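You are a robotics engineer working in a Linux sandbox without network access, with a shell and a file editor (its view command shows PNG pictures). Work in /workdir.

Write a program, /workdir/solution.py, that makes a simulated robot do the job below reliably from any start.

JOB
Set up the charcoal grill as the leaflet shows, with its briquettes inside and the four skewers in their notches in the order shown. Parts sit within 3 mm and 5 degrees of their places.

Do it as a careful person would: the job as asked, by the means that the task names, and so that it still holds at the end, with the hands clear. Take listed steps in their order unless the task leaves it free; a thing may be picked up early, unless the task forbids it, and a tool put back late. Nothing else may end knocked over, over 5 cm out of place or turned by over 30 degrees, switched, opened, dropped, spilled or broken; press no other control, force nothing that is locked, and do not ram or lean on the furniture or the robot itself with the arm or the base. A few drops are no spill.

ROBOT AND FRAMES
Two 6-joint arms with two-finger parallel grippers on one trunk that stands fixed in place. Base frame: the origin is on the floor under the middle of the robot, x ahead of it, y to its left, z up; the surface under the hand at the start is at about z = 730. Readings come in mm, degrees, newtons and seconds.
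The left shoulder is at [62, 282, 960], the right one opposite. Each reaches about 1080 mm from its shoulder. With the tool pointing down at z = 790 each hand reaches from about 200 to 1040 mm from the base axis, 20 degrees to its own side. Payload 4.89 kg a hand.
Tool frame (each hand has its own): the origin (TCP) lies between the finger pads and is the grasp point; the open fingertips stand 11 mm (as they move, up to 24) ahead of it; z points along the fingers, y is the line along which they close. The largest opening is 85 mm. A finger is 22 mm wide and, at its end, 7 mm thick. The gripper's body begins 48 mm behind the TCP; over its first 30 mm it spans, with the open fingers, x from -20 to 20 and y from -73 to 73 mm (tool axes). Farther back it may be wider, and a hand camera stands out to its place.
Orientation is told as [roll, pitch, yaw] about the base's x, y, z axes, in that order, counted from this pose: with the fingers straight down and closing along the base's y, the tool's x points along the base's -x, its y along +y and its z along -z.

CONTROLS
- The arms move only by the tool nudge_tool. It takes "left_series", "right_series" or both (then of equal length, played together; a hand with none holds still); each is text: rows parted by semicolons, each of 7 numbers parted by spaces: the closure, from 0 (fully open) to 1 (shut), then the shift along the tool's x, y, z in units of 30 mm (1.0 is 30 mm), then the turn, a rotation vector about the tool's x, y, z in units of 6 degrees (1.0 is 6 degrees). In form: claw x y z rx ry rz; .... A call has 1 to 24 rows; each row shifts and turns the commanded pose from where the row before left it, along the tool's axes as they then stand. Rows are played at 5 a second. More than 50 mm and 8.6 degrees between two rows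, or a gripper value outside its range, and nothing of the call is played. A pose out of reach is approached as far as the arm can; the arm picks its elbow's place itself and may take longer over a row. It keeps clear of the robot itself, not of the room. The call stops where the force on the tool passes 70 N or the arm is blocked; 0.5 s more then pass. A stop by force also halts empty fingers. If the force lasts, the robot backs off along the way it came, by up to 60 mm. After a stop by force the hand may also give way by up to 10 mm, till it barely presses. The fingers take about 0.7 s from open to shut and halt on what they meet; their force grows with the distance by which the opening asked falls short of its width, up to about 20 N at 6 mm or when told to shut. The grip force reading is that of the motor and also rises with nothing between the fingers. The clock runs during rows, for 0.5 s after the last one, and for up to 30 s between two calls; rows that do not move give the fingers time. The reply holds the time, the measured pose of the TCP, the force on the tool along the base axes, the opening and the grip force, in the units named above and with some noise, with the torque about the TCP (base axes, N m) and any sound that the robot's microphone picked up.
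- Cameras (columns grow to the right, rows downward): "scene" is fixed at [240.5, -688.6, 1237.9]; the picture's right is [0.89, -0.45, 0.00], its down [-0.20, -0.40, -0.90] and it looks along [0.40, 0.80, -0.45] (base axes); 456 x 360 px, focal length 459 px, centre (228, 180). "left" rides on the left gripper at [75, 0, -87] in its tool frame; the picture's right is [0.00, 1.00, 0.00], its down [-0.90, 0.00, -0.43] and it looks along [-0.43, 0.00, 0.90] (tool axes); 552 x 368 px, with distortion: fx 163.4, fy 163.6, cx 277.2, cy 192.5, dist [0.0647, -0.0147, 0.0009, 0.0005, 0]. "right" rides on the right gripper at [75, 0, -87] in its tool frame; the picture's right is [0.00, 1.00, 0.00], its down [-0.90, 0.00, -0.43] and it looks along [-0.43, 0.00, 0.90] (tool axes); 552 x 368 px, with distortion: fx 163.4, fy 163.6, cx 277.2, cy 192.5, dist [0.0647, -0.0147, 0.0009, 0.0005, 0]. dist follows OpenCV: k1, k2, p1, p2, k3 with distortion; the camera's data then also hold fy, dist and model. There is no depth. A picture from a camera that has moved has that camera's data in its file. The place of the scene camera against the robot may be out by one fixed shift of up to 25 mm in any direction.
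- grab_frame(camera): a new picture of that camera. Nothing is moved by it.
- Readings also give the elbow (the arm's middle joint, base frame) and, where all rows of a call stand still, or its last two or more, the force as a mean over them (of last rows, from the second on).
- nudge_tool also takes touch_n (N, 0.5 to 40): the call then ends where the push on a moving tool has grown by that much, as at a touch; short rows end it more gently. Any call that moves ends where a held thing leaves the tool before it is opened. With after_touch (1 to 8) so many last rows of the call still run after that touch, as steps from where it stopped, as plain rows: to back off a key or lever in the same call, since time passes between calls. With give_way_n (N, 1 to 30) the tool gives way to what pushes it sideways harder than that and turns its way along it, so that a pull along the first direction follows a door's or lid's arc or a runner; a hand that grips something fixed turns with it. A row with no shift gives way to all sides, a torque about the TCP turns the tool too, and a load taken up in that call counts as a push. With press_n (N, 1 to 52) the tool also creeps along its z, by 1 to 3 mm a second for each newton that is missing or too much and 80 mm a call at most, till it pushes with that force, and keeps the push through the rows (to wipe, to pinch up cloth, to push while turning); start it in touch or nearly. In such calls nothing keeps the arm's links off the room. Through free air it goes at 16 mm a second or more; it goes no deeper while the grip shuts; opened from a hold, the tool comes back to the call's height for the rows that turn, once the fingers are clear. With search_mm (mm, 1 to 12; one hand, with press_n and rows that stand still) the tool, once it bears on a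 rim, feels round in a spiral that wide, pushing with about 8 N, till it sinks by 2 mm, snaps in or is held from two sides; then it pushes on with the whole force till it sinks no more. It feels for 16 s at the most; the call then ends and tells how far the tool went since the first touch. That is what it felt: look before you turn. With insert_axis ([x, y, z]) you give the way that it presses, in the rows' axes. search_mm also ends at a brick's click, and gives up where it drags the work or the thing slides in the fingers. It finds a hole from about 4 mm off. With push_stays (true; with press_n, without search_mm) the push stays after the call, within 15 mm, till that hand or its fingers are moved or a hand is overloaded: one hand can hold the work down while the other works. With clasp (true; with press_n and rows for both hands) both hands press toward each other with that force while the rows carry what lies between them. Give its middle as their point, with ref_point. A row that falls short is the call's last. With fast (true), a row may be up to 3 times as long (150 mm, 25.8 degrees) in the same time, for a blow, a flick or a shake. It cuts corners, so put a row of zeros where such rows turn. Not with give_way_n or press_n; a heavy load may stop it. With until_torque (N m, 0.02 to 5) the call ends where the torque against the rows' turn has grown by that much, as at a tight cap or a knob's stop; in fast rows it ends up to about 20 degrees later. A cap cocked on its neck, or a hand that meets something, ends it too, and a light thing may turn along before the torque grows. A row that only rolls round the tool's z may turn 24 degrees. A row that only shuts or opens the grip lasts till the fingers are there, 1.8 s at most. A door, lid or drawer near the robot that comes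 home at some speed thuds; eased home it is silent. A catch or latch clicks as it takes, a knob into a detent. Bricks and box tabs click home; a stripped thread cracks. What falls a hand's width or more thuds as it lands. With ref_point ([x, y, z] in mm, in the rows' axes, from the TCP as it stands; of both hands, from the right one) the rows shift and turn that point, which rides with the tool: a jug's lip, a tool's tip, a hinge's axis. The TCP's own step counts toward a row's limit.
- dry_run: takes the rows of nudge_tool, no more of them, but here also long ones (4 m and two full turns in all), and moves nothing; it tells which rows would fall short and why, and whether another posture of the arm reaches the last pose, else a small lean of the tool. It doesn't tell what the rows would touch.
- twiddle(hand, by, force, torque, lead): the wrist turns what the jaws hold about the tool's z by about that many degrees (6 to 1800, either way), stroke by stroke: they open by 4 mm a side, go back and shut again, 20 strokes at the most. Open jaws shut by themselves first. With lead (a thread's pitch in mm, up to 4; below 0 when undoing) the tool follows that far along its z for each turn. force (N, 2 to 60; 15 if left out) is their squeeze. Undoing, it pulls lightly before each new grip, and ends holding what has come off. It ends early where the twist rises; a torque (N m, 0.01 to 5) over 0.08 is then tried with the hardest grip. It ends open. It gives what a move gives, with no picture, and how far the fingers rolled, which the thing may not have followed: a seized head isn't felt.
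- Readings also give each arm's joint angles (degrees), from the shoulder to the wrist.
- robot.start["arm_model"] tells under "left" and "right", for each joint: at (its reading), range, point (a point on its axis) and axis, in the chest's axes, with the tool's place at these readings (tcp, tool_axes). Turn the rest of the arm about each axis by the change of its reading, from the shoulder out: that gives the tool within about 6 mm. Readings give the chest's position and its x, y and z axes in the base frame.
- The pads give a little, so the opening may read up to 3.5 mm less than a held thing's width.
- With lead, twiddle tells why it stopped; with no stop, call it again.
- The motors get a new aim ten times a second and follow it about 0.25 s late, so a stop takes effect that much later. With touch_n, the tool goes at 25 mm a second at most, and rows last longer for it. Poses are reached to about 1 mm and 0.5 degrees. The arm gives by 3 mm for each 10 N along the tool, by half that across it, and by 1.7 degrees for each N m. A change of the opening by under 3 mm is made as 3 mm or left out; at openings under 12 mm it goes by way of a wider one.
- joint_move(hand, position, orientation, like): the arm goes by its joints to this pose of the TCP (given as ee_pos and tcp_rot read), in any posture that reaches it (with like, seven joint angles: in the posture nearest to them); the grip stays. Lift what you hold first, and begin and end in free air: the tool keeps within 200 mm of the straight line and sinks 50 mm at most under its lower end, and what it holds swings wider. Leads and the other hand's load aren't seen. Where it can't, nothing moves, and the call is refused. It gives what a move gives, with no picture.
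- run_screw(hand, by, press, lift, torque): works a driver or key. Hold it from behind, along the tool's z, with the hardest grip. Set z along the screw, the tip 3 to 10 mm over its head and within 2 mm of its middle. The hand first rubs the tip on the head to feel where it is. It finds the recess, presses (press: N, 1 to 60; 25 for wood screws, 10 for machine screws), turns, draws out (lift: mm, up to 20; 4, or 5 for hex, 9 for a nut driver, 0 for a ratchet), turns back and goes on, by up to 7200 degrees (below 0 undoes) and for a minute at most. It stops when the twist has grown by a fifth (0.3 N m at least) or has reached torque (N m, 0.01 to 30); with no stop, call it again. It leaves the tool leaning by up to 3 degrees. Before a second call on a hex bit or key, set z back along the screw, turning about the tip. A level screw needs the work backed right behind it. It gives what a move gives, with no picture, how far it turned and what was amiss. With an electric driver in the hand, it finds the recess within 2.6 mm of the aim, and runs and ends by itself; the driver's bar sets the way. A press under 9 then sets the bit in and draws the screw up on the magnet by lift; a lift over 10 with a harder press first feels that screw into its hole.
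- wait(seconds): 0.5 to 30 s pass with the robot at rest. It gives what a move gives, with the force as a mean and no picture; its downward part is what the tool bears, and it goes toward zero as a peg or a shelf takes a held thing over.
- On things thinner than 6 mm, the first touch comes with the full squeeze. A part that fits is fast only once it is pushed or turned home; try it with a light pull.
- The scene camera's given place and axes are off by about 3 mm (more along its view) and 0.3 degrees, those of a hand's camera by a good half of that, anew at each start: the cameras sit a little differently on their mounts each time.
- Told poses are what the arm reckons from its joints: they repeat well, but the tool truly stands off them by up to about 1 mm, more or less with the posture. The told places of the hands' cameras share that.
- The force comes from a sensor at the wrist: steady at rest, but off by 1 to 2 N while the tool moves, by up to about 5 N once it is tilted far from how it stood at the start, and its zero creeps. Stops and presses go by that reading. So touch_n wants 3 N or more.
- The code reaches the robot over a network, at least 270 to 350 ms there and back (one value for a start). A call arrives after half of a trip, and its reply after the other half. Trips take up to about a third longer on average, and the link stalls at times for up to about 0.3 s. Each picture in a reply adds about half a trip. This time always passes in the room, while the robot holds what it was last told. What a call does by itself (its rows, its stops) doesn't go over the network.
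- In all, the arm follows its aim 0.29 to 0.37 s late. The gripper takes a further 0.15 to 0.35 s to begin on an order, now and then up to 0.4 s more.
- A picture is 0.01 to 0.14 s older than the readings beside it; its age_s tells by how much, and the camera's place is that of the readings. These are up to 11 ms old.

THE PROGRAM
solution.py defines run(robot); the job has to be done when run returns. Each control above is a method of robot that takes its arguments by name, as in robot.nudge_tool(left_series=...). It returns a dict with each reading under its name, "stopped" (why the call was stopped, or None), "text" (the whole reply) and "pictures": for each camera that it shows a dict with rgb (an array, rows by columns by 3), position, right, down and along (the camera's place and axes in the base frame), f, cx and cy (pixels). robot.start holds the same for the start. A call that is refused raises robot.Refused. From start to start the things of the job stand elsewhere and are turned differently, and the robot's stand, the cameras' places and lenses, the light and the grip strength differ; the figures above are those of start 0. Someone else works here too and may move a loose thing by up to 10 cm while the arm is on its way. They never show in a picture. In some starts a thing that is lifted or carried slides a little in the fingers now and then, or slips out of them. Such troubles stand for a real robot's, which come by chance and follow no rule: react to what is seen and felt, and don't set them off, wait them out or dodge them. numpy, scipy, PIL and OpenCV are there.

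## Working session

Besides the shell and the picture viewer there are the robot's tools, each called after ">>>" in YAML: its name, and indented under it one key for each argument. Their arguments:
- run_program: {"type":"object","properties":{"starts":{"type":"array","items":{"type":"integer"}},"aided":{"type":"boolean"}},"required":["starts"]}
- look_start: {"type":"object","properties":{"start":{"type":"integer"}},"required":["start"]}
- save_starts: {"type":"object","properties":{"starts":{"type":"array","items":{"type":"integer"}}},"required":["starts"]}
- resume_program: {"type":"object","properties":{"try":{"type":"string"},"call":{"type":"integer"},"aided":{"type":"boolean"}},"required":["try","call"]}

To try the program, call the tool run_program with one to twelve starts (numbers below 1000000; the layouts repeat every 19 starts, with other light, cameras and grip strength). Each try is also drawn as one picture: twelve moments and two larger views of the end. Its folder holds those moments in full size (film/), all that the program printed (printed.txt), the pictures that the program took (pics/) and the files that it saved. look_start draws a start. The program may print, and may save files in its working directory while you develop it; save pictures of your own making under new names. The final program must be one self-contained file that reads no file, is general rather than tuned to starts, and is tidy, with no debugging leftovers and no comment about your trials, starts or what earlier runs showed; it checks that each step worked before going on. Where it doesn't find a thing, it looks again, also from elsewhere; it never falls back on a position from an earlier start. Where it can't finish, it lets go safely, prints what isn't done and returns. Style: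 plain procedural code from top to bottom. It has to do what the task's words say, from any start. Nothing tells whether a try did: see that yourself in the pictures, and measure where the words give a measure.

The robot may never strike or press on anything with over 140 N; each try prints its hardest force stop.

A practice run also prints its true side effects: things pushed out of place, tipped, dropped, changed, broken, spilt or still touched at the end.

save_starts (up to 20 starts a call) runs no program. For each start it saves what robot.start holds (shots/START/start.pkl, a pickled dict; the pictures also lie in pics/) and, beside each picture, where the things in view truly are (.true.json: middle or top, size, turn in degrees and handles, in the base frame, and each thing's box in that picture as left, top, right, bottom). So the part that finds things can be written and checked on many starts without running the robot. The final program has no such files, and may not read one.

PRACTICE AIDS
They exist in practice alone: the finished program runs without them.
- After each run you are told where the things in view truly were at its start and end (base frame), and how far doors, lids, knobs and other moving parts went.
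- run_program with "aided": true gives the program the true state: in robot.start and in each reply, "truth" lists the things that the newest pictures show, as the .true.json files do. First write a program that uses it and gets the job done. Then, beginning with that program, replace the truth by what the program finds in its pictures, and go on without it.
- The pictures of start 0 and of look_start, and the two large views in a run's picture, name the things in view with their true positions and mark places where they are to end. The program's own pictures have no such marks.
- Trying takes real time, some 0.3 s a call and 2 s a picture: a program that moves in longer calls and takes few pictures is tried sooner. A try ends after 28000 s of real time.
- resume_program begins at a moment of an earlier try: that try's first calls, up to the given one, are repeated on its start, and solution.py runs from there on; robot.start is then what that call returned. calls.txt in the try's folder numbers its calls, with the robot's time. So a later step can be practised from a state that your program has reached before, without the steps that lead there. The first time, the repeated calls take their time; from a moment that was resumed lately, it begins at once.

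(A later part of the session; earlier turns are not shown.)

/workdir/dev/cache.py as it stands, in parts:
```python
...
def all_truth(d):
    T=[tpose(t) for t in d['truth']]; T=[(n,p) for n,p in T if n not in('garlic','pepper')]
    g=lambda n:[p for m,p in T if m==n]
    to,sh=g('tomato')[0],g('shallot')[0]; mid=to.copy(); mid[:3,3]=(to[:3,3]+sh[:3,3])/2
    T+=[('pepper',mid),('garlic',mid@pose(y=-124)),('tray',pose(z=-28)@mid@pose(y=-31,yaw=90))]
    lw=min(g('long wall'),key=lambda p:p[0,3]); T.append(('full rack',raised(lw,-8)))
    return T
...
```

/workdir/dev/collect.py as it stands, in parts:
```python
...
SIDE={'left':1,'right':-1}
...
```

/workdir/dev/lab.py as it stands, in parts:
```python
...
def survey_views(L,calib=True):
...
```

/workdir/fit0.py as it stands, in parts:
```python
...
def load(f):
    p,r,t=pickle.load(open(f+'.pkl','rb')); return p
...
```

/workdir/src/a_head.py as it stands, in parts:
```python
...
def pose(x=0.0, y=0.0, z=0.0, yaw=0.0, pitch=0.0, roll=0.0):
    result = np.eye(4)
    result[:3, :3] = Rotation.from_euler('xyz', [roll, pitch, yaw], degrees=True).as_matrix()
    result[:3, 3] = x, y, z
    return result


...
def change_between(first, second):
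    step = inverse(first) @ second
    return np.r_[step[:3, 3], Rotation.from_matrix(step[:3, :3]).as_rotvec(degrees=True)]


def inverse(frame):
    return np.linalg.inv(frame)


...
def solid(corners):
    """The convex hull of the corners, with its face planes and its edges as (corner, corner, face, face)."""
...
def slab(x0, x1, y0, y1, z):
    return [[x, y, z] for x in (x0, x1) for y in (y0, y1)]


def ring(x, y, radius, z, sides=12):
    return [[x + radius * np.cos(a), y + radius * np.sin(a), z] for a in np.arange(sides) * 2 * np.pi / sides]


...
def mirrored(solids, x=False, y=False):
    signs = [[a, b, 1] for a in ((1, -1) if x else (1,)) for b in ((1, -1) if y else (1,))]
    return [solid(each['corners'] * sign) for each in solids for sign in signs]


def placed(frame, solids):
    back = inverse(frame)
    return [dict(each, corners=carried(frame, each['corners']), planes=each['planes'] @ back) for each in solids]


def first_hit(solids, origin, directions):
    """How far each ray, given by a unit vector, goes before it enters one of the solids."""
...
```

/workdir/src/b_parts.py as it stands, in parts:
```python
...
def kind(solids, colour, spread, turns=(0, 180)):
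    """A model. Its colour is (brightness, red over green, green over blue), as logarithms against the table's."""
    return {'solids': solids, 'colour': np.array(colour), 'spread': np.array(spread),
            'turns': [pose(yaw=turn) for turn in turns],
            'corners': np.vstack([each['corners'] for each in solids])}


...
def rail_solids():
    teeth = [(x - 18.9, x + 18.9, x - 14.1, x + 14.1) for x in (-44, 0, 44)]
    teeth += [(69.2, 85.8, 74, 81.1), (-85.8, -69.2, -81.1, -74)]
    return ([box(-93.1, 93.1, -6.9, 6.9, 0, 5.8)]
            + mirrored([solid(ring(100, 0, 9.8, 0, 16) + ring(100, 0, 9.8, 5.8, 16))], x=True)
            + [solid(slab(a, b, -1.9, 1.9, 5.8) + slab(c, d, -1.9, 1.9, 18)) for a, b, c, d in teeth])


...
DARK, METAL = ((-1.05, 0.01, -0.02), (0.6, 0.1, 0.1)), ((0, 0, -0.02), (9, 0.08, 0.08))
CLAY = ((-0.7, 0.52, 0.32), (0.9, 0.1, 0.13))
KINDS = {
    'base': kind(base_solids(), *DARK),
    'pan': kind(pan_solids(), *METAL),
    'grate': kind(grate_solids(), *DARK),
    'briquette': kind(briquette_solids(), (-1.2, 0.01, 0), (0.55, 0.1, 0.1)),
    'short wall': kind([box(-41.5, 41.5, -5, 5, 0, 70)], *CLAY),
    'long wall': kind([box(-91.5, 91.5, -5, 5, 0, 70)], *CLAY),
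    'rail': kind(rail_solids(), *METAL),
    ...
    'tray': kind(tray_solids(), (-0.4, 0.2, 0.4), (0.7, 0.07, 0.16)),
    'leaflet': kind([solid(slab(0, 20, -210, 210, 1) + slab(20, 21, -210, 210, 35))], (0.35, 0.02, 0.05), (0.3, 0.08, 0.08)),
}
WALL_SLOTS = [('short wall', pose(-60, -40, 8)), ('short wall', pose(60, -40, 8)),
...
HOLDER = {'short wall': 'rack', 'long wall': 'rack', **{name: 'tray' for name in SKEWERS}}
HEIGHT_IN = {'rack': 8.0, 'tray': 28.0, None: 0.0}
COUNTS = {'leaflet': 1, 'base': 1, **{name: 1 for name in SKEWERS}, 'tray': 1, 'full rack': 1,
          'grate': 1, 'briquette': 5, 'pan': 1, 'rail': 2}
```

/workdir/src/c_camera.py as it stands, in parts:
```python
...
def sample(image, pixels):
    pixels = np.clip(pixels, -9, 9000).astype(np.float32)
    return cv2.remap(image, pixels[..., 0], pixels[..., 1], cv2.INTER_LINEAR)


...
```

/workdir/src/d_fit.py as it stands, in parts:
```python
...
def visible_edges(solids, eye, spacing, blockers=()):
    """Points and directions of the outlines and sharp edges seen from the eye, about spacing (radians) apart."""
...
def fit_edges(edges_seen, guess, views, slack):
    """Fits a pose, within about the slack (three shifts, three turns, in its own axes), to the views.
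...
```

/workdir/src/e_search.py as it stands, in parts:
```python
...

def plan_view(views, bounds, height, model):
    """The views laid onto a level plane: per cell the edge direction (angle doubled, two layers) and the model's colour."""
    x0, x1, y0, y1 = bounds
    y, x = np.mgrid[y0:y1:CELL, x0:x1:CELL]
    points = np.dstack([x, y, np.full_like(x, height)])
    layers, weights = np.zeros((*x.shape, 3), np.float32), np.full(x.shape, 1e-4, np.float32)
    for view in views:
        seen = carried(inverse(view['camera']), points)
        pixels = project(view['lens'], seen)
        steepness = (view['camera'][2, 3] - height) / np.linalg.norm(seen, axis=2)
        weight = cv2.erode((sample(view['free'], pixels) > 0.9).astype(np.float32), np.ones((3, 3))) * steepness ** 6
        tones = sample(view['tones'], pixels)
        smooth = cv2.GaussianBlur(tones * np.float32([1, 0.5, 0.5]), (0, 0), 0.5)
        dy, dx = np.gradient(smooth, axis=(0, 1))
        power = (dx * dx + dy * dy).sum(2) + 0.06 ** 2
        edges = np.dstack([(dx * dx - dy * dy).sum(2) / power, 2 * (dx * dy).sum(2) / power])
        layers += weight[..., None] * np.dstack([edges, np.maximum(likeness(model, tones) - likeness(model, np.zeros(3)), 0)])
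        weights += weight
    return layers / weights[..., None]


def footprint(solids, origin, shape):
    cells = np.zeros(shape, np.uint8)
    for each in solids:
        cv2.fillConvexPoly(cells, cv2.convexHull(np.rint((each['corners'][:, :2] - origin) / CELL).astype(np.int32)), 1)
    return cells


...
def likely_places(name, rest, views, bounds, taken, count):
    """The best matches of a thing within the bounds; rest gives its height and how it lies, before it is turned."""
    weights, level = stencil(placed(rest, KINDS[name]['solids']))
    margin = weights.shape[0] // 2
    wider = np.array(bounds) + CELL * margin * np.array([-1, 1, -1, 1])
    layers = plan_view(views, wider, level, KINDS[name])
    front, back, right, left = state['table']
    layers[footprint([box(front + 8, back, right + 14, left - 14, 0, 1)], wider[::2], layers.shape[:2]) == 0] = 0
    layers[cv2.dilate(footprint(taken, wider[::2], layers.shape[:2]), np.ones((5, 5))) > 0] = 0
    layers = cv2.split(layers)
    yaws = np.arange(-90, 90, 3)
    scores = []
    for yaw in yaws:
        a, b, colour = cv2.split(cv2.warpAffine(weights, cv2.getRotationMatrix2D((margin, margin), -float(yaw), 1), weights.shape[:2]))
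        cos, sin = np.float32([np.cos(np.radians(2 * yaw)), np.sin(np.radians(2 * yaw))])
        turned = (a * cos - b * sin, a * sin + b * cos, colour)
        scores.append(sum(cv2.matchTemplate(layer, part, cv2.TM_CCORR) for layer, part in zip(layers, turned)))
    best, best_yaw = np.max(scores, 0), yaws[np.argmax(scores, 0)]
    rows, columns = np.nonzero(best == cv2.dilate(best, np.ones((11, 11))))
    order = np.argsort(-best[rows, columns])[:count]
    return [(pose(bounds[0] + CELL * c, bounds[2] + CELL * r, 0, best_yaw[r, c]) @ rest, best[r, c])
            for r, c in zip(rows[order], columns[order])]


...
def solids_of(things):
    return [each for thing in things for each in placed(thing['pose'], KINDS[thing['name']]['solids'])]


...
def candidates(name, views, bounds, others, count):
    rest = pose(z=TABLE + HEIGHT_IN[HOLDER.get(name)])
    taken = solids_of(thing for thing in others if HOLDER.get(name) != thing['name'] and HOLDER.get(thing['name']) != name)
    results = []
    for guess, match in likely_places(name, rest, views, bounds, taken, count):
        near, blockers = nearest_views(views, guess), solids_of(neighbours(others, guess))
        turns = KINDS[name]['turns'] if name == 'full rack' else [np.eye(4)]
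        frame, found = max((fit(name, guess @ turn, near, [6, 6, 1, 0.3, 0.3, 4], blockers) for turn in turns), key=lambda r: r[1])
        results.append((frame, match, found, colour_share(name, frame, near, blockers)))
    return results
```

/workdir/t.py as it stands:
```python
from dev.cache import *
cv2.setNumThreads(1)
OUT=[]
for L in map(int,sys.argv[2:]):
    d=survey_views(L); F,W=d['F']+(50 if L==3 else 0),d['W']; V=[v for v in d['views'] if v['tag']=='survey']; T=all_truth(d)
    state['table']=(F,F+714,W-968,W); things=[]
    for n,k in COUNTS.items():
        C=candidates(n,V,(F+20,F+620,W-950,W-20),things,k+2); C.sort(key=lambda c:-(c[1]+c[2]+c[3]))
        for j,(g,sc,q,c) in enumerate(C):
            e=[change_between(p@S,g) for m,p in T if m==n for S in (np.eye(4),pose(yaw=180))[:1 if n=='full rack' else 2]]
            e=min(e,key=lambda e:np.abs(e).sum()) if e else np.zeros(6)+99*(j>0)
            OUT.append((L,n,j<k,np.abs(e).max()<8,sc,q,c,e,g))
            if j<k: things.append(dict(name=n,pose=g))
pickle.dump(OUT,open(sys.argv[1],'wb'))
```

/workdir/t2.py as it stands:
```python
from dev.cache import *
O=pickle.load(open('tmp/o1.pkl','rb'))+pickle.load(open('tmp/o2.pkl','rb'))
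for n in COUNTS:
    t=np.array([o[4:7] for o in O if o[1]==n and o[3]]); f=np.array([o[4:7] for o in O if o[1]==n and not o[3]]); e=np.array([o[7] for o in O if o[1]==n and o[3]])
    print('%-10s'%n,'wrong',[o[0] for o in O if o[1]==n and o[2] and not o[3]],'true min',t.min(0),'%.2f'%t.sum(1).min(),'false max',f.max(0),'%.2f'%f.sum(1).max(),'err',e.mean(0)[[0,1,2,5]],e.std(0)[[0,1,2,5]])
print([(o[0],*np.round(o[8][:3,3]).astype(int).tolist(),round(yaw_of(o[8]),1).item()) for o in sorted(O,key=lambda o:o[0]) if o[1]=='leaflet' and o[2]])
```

View /workdir/tmp/a.png

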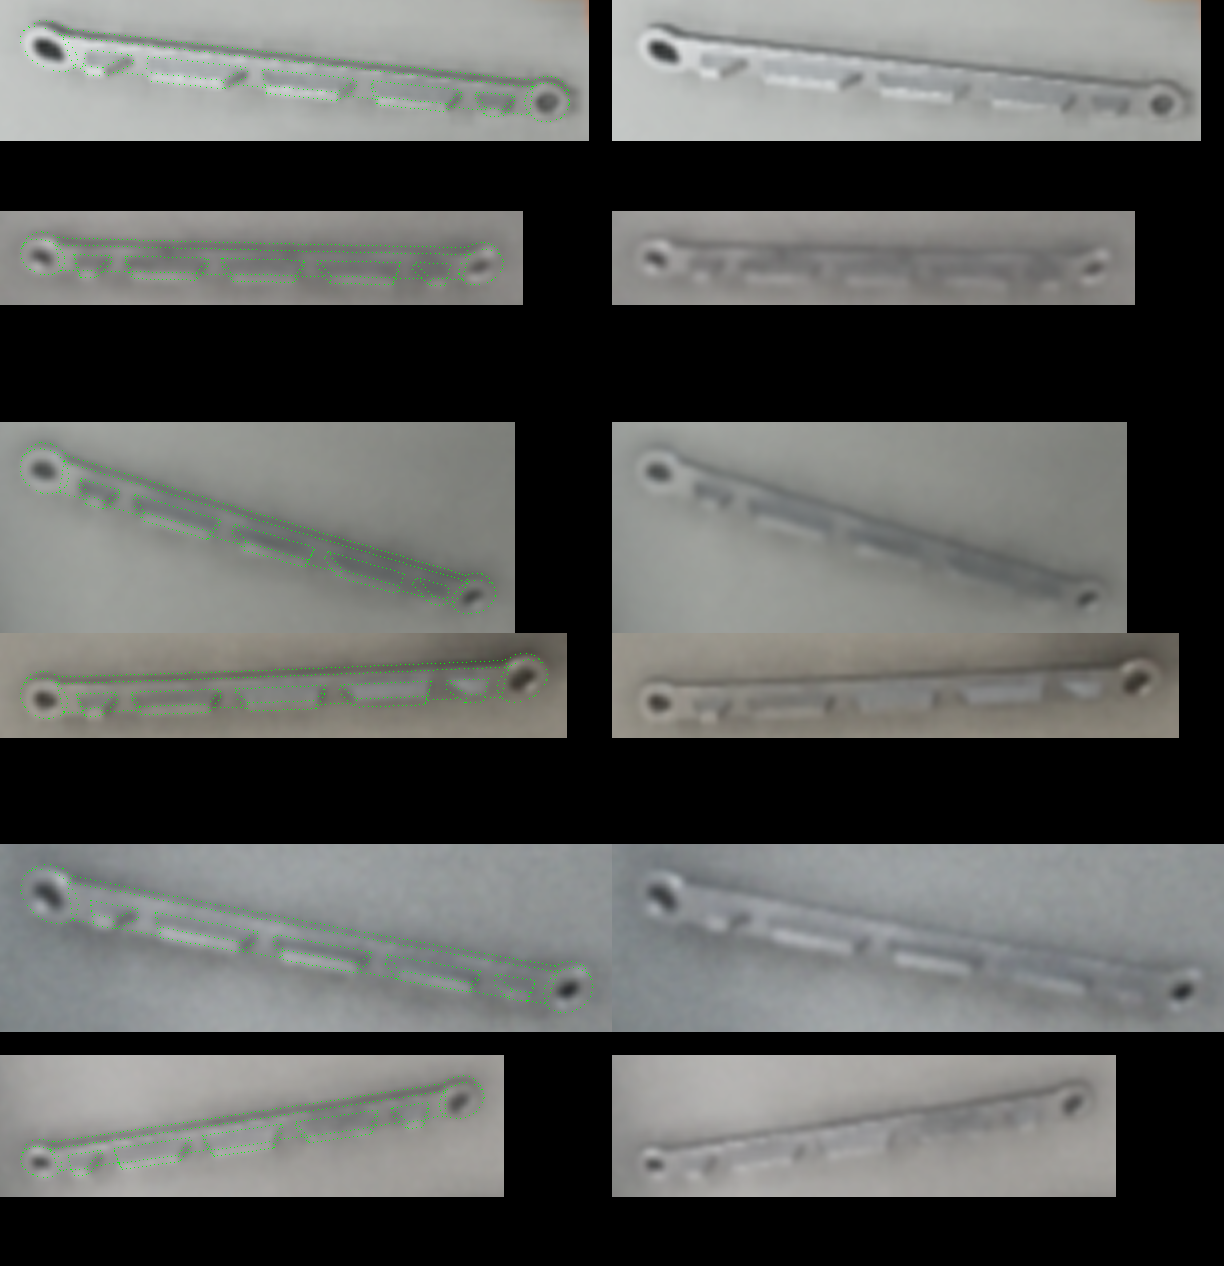

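```bash
cd /workdir && python - <<'E'
s=open('src/b_parts.py').read()
s=s.replace("""    return {'solids': solids, 'colour': np.array(colour), 'spread': np.array(spread),
            'turns': [pose(yaw=turn) for turn in turns],
            'corners': np.vstack([each['corners'] for each in solids])}""","""    corners = np.vstack([each['corners'] for each in solids])
    return {'solids': solids, 'corners': corners, 'hull': solid(corners), 'colour': np.array(colour),
            'spread': np.array(spread), 'turns': [pose(yaw=turn) for turn in turns]}""")
s=s.replace("""            + mirrored([solid(ring(100, 0, 9.8, 0, 16) + ring(100, 0, 9.8, 5.8, 16))], x=True)
""","""            + mirrored([solid(ring(100, 0, 9.8, 0, 16) + ring(100, 0, 9.8, 5.8, 16))], x=True)
            + mirrored([solid(ring(100, 0, 5, 5.7) + ring(100, 0, 5, 5.85))], x=True)
""")
s=s.replace("""    'leaflet': kind([solid(slab(0, 20, -210, 210, 1) + slab(20, 21, -210, 210, 35))], (0.35, 0.02, 0.05), (0.3, 0.08, 0.08)),
""","""    'leaflet foot': kind([solid(slab(0, 20, -210, 210, 1) + slab(20, 21, -210, 210, 35))], *PAPER),
    'leaflet': kind([solid(slab(0, 200, -210, 210, 0) + slab(147, 155, -210, 210, 267))], *PAPER),
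""").replace("CLAY = ((-0.7, 0.52, 0.32), (0.9, 0.1, 0.13))","CLAY, PAPER = ((-0.7, 0.52, 0.32), (0.9, 0.1, 0.13)), ((0.35, 0.02, 0.05), (0.3, 0.08, 0.08))").replace("COUNTS = {'leaflet': 1","COUNTS = {'leaflet foot': 1")
open('src/b_parts.py','w').write(s)
s=open('src/e_search.py').read()
s=s.replace("0.06 ** 2","0.05 ** 2").replace("def plan_view(views, bounds, height, model):","def plan_view(views, bounds, height, model, known=()):")
s=s.replace('''        weight = cv2.erode((sample(view['free'], pixels) > 0.9).astype(np.float32), np.ones((3, 3))) * steepness ** 6
''','''        covered = np.isfinite(first_hit(placed(inverse(view['camera']), known), np.zeros(3), view['rays'].reshape(-1, 3)))
        bare = sample(1 - covered.reshape(view['rays'].shape[:2]).astype(np.float32), pixels / 2)
        weight = cv2.erode((sample(view['free'], pixels) * bare > 0.9).astype(np.float32), np.ones((5, 5))) * steepness ** 6
''').replace("np.full(x.shape, 1e-4, np.float32)","np.full(x.shape, 2e-3, np.float32)")
s=s.replace('''    layers = plan_view(views, wider, level, KINDS[name])
''','''    layers = plan_view(views, wider, level, KINDS[name], taken)
''').replace('''    layers[cv2.dilate(footprint(taken, wider[::2], layers.shape[:2]), np.ones((5, 5))) > 0] = 0
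''','')
s=s.replace('''    taken = solids_of(thing for thing in others if HOLDER.get(name) != thing['name'] and HOLDER.get(thing['name']) != name)
''','''    taken = [placed(thing['pose'], [KINDS[thing['name']]['hull']])[0] for thing in others if HOLDER.get(name) != thing['name']]
''')
open('src/e_search.py','w').write(s)
s=open('t.py').read()
s=s.replace("things.append(dict(name=n,pose=g))","things.append(dict(name=n.replace(' foot',''),pose=g))")
open('t.py','w').write(s)
s=open('t2.py').read()
s=s.replace("o[1]=='leaflet'","o[1]=='leaflet foot'")
open('t2.py','w').write(s)
E
export OMP_NUM_THREADS=1 OPENBLAS_NUM_THREADS=1; time (python t.py tmp/o1.pkl 0 2 4 6 8 10 12 14 16 18 & python t.py tmp/o2.pkl 1 3 5 7 9 11 13 15 17; wait); python t2.py
```

```text
leaflet foot wrong [] true min [0.67 0.52 0.5 ] 1.82 false max [0.71 0.55 0.61] 1.87 err [0. 0. 0. 0.] [0. 0. 0. 0.]
base       wrong [] true min [0.88 0.64 0.79] 2.36 false max [0.84 0.47 0.79] 2.00 err [ 0.04 -0.05 -0.6  -0.05] [0.52 1.17 0.33 0.35]
tomato     wrong [] true min [0.98 0.75 0.61] 2.37 false max [0.6  0.76 0.56] 1.85 err [-1.25 -0.27 -0.77 -0.07] [0.47 0.43 0.37 0.28]
shallot    wrong [] true min [0.95 0.74 0.61] 2.37 false max [0.64 0.73 0.58] 1.84 err [-1.83 -0.25 -0.56 -0.02] [0.58 0.61 0.37 0.38]
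garlic     wrong [] true min [0.84 0.76 0.44] 2.13 false max [0.82 0.76 0.59] 2.04 err [-0.98 -1.43 -1.15 -0.11] [0.87 0.42 0.52 0.3 ]
pepper     wrong [] true min [0.92 0.58 0.51] 2.03 false max [0.3  0.46 0.  ] 0.75 err [-0.68 -0.39 -0.2  -0.03] [2.36 0.46 0.51 0.27]
tray       wrong [] true min [0.53 0.5  0.63] 1.77 false max [0.63 0.67 0.73] 1.95 err [-0.25  0.11 -0.09  0.1 ] [4.63 1.29 0.27 0.3 ]
full rack  wrong [] true min [0.92 0.7  0.69] 2.37 false max [0.93 0.58 0.72] 2.14 err [ 0.2  -0.98 -1.5   0.06] [0.53 0.43 0.32 0.3 ]
grate      wrong [] true min [0.53 0.66 0.72] 2.09 false max [0.53 0.78 0.9 ] 2.15 err [-0.41 -0.19  0.1   0.03] [0.83 1.27 0.28 0.33]
briquette  wrong [] true min [1.15 0.66 0.68] 2.83 false max [0.75 0.67 0.78] 1.76 err [-0.62 -0.15 -0.87 -0.05] [0.67 1.22 0.49 0.38]
pan        wrong [] true min [0.52 0.56 0.96] 2.08 false max [0.41 0.57 1.  ] 1.97 err [-0.27 -0.89 -0.36  0.1 ] [1.05 1.26 0.52 0.34]
rail       wrong [2, 16] true min [0.25 0.68 0.93] 2.00 false max [0.36 0.7  1.  ] 2.02 err [-0.05 -0.63 -0.72 -0.06] [0.83 1.25 0.39 0.35]
[(0, 872, 80, 730, 0.2), (1, 837, 64, 731, 0.1), (2, 889, 149, 731, 1.3), (3, 1031, 166, 730, -1.9), (4, 862, 181, 731, -0.3), (5, 939, 23, 731, 0.3), (6, 971, 144, 732, 0.0), (7, 922, 145, 731, -1.6), (8, 815, 108, 730, 0.2), (9, 833, 132, 731, -2.0), (10, 944, 176, 730, 0.5), (11, 815, 187, 731, -1.8), (12, 838, 219, 732, 0.2), (13, 931, 75, 731, 2.5), (14, 827, 167, 732, 1.9), (15, 926, 355, 732, 1.2), (16, 979, 230, 731, 1.1), (17, 966, 152, 732, -1.0), (18, 980, 238, 731, -0.5)]
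real	4m22.925s
user	8m17.529s
sys	0m3.993s
```

```bash
cd /workdir && cat > t3.py <<'E'
from dev.cache import *
cv2.setNumThreads(1); OUT=[]
for L in map(int,sys.argv[2:]):
    d=survey_views(L); V=[v for v in d['views'] if v['tag'] in('survey','edge')]; T=[(n,p) for n,p in all_truth(d) if n in('base','pan','grate','briquette','long wall','short wall','rail','tomato','shallot')]
    S=[s for n,p in T for s in placed(p,KINDS[n]['solids'])]
    for v in V:
        Sc=placed(inverse(v['camera']),S); P,D=visible_edges(Sc,np.zeros(3),0.012); ok=np.linalg.norm(P,axis=1)<480; P,D=P[ok],D[ok]
        f,q=fit_edges(lambda f,e:(P,D),np.eye(4),[dict(v,camera=np.eye(4))],[2,2,2,.4,.4,.4])
        OUT.append((L,v['hand'],v['tag'],v['where'],change_between(np.eye(4),inverse(f)),q,change_between(CAMERA_MOUNT,v['mount'])))
pickle.dump(OUT,open(sys.argv[1],'wb'))
E
cat > t4.py <<'E'
from dev.cache import *
O=pickle.load(open('tmp/c1.pkl','rb'))+pickle.load(open('tmp/c2.pkl','rb'))
for h in SIDE:
    E=np.array([o[4] for o in O if o[1]==h]); print(h,np.median(E,0),E.mean(0),E.std(0))
    R=np.array([np.median([o[4] for o in O if o[1]==h and o[0]==L],0) for L in range(19)]); C=np.array([[o[6] for o in O if o[1]==h and o[0]==L][0] for L in range(19)])
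    print(' per run sd',R.std(0),'calib mean',C.mean(0),'sd',C.std(0),'slope',np.array([np.polyfit(C[:,k],R[:,k],1)[0] for k in range(6)]))
    for k in range(7): print('  view',k,np.median([[o[4] for o in O if o[1]==h and o[0]==L][k] for L in range(19)],0))
E
export OMP_NUM_THREADS=1 OPENBLAS_NUM_THREADS=1; time (python t3.py tmp/c1.pkl 0 2 4 6 8 10 12 14 16 18 & python t3.py tmp/c2.pkl 1 3 5 7 9 11 13 15 17; wait); python t4.py
```

```text
left [ 0.54  0.64 -0.48 -0.19 -0.06 -0.02] [ 0.65  0.67 -0.49 -0.18 -0.07 -0.03] [0.71 0.57 0.52 0.11 0.12 0.09]
 per run sd [0.38 0.27 0.35 0.07 0.07 0.07] calib mean [-0.09  0.01 -1.11 -0.08  0.1   0.03] sd [0.62 0.92 1.94 0.07 0.09 0.12] slope [ 0.06  0.05  0.08  0.18 -0.17 -0.15]
  view 0 [ 0.28  0.62 -0.45 -0.2  -0.   -0.03]
  view 1 [ 0.27  0.49 -0.6  -0.17  0.04 -0.02]
  view 2 [ 1.57  0.29 -0.44 -0.27 -0.14 -0.02]
  view 3 [ 0.6   1.04 -0.28 -0.13 -0.07 -0.05]
  view 4 [ 0.56  1.   -0.59 -0.11 -0.1  -0.01]
  view 5 [ 0.62  0.73 -0.44 -0.18 -0.09 -0.01]
  view 6 [ 0.46  0.66 -0.4  -0.19 -0.02 -0.06]
right [ 0.17  0.73 -0.23 -0.22  0.03 -0.  ] [ 0.08  0.76 -0.21 -0.2   0.03 -0.02] [0.62 0.67 0.53 0.13 0.11 0.15]
 per run sd [0.3  0.4  0.32 0.07 0.07 0.12] calib mean [ 0.04 -0.26  0.4   0.01  0.1  -0.03] sd [0.95 1.1  2.02 0.11 0.09 0.1 ] slope [ 0.15 -0.14 -0.05 -0.11 -0.11 -0.45]
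  view 0 [ 0.22  0.78 -0.04 -0.26  0.04 -0.01]
  view 1 [ 0.52  0.79  0.13 -0.23 -0.05 -0.07]
  view 2 [-0.15  0.14 -0.31 -0.28  0.06  0.04]
  view 3 [-0.2   1.02 -0.15 -0.16  0.08  0.04]
  view 4 [-0.06  1.23 -0.4  -0.02  0.11  0.1 ]
  view 5 [ 0.04  0.71 -0.43 -0.22  0.02 -0.05]
  view 6 [ 0.18  0.7  -0.15 -0.21  0.   -0.05]
real	0m26.066s
user	0m47.548s
sys	0m1.202s
```

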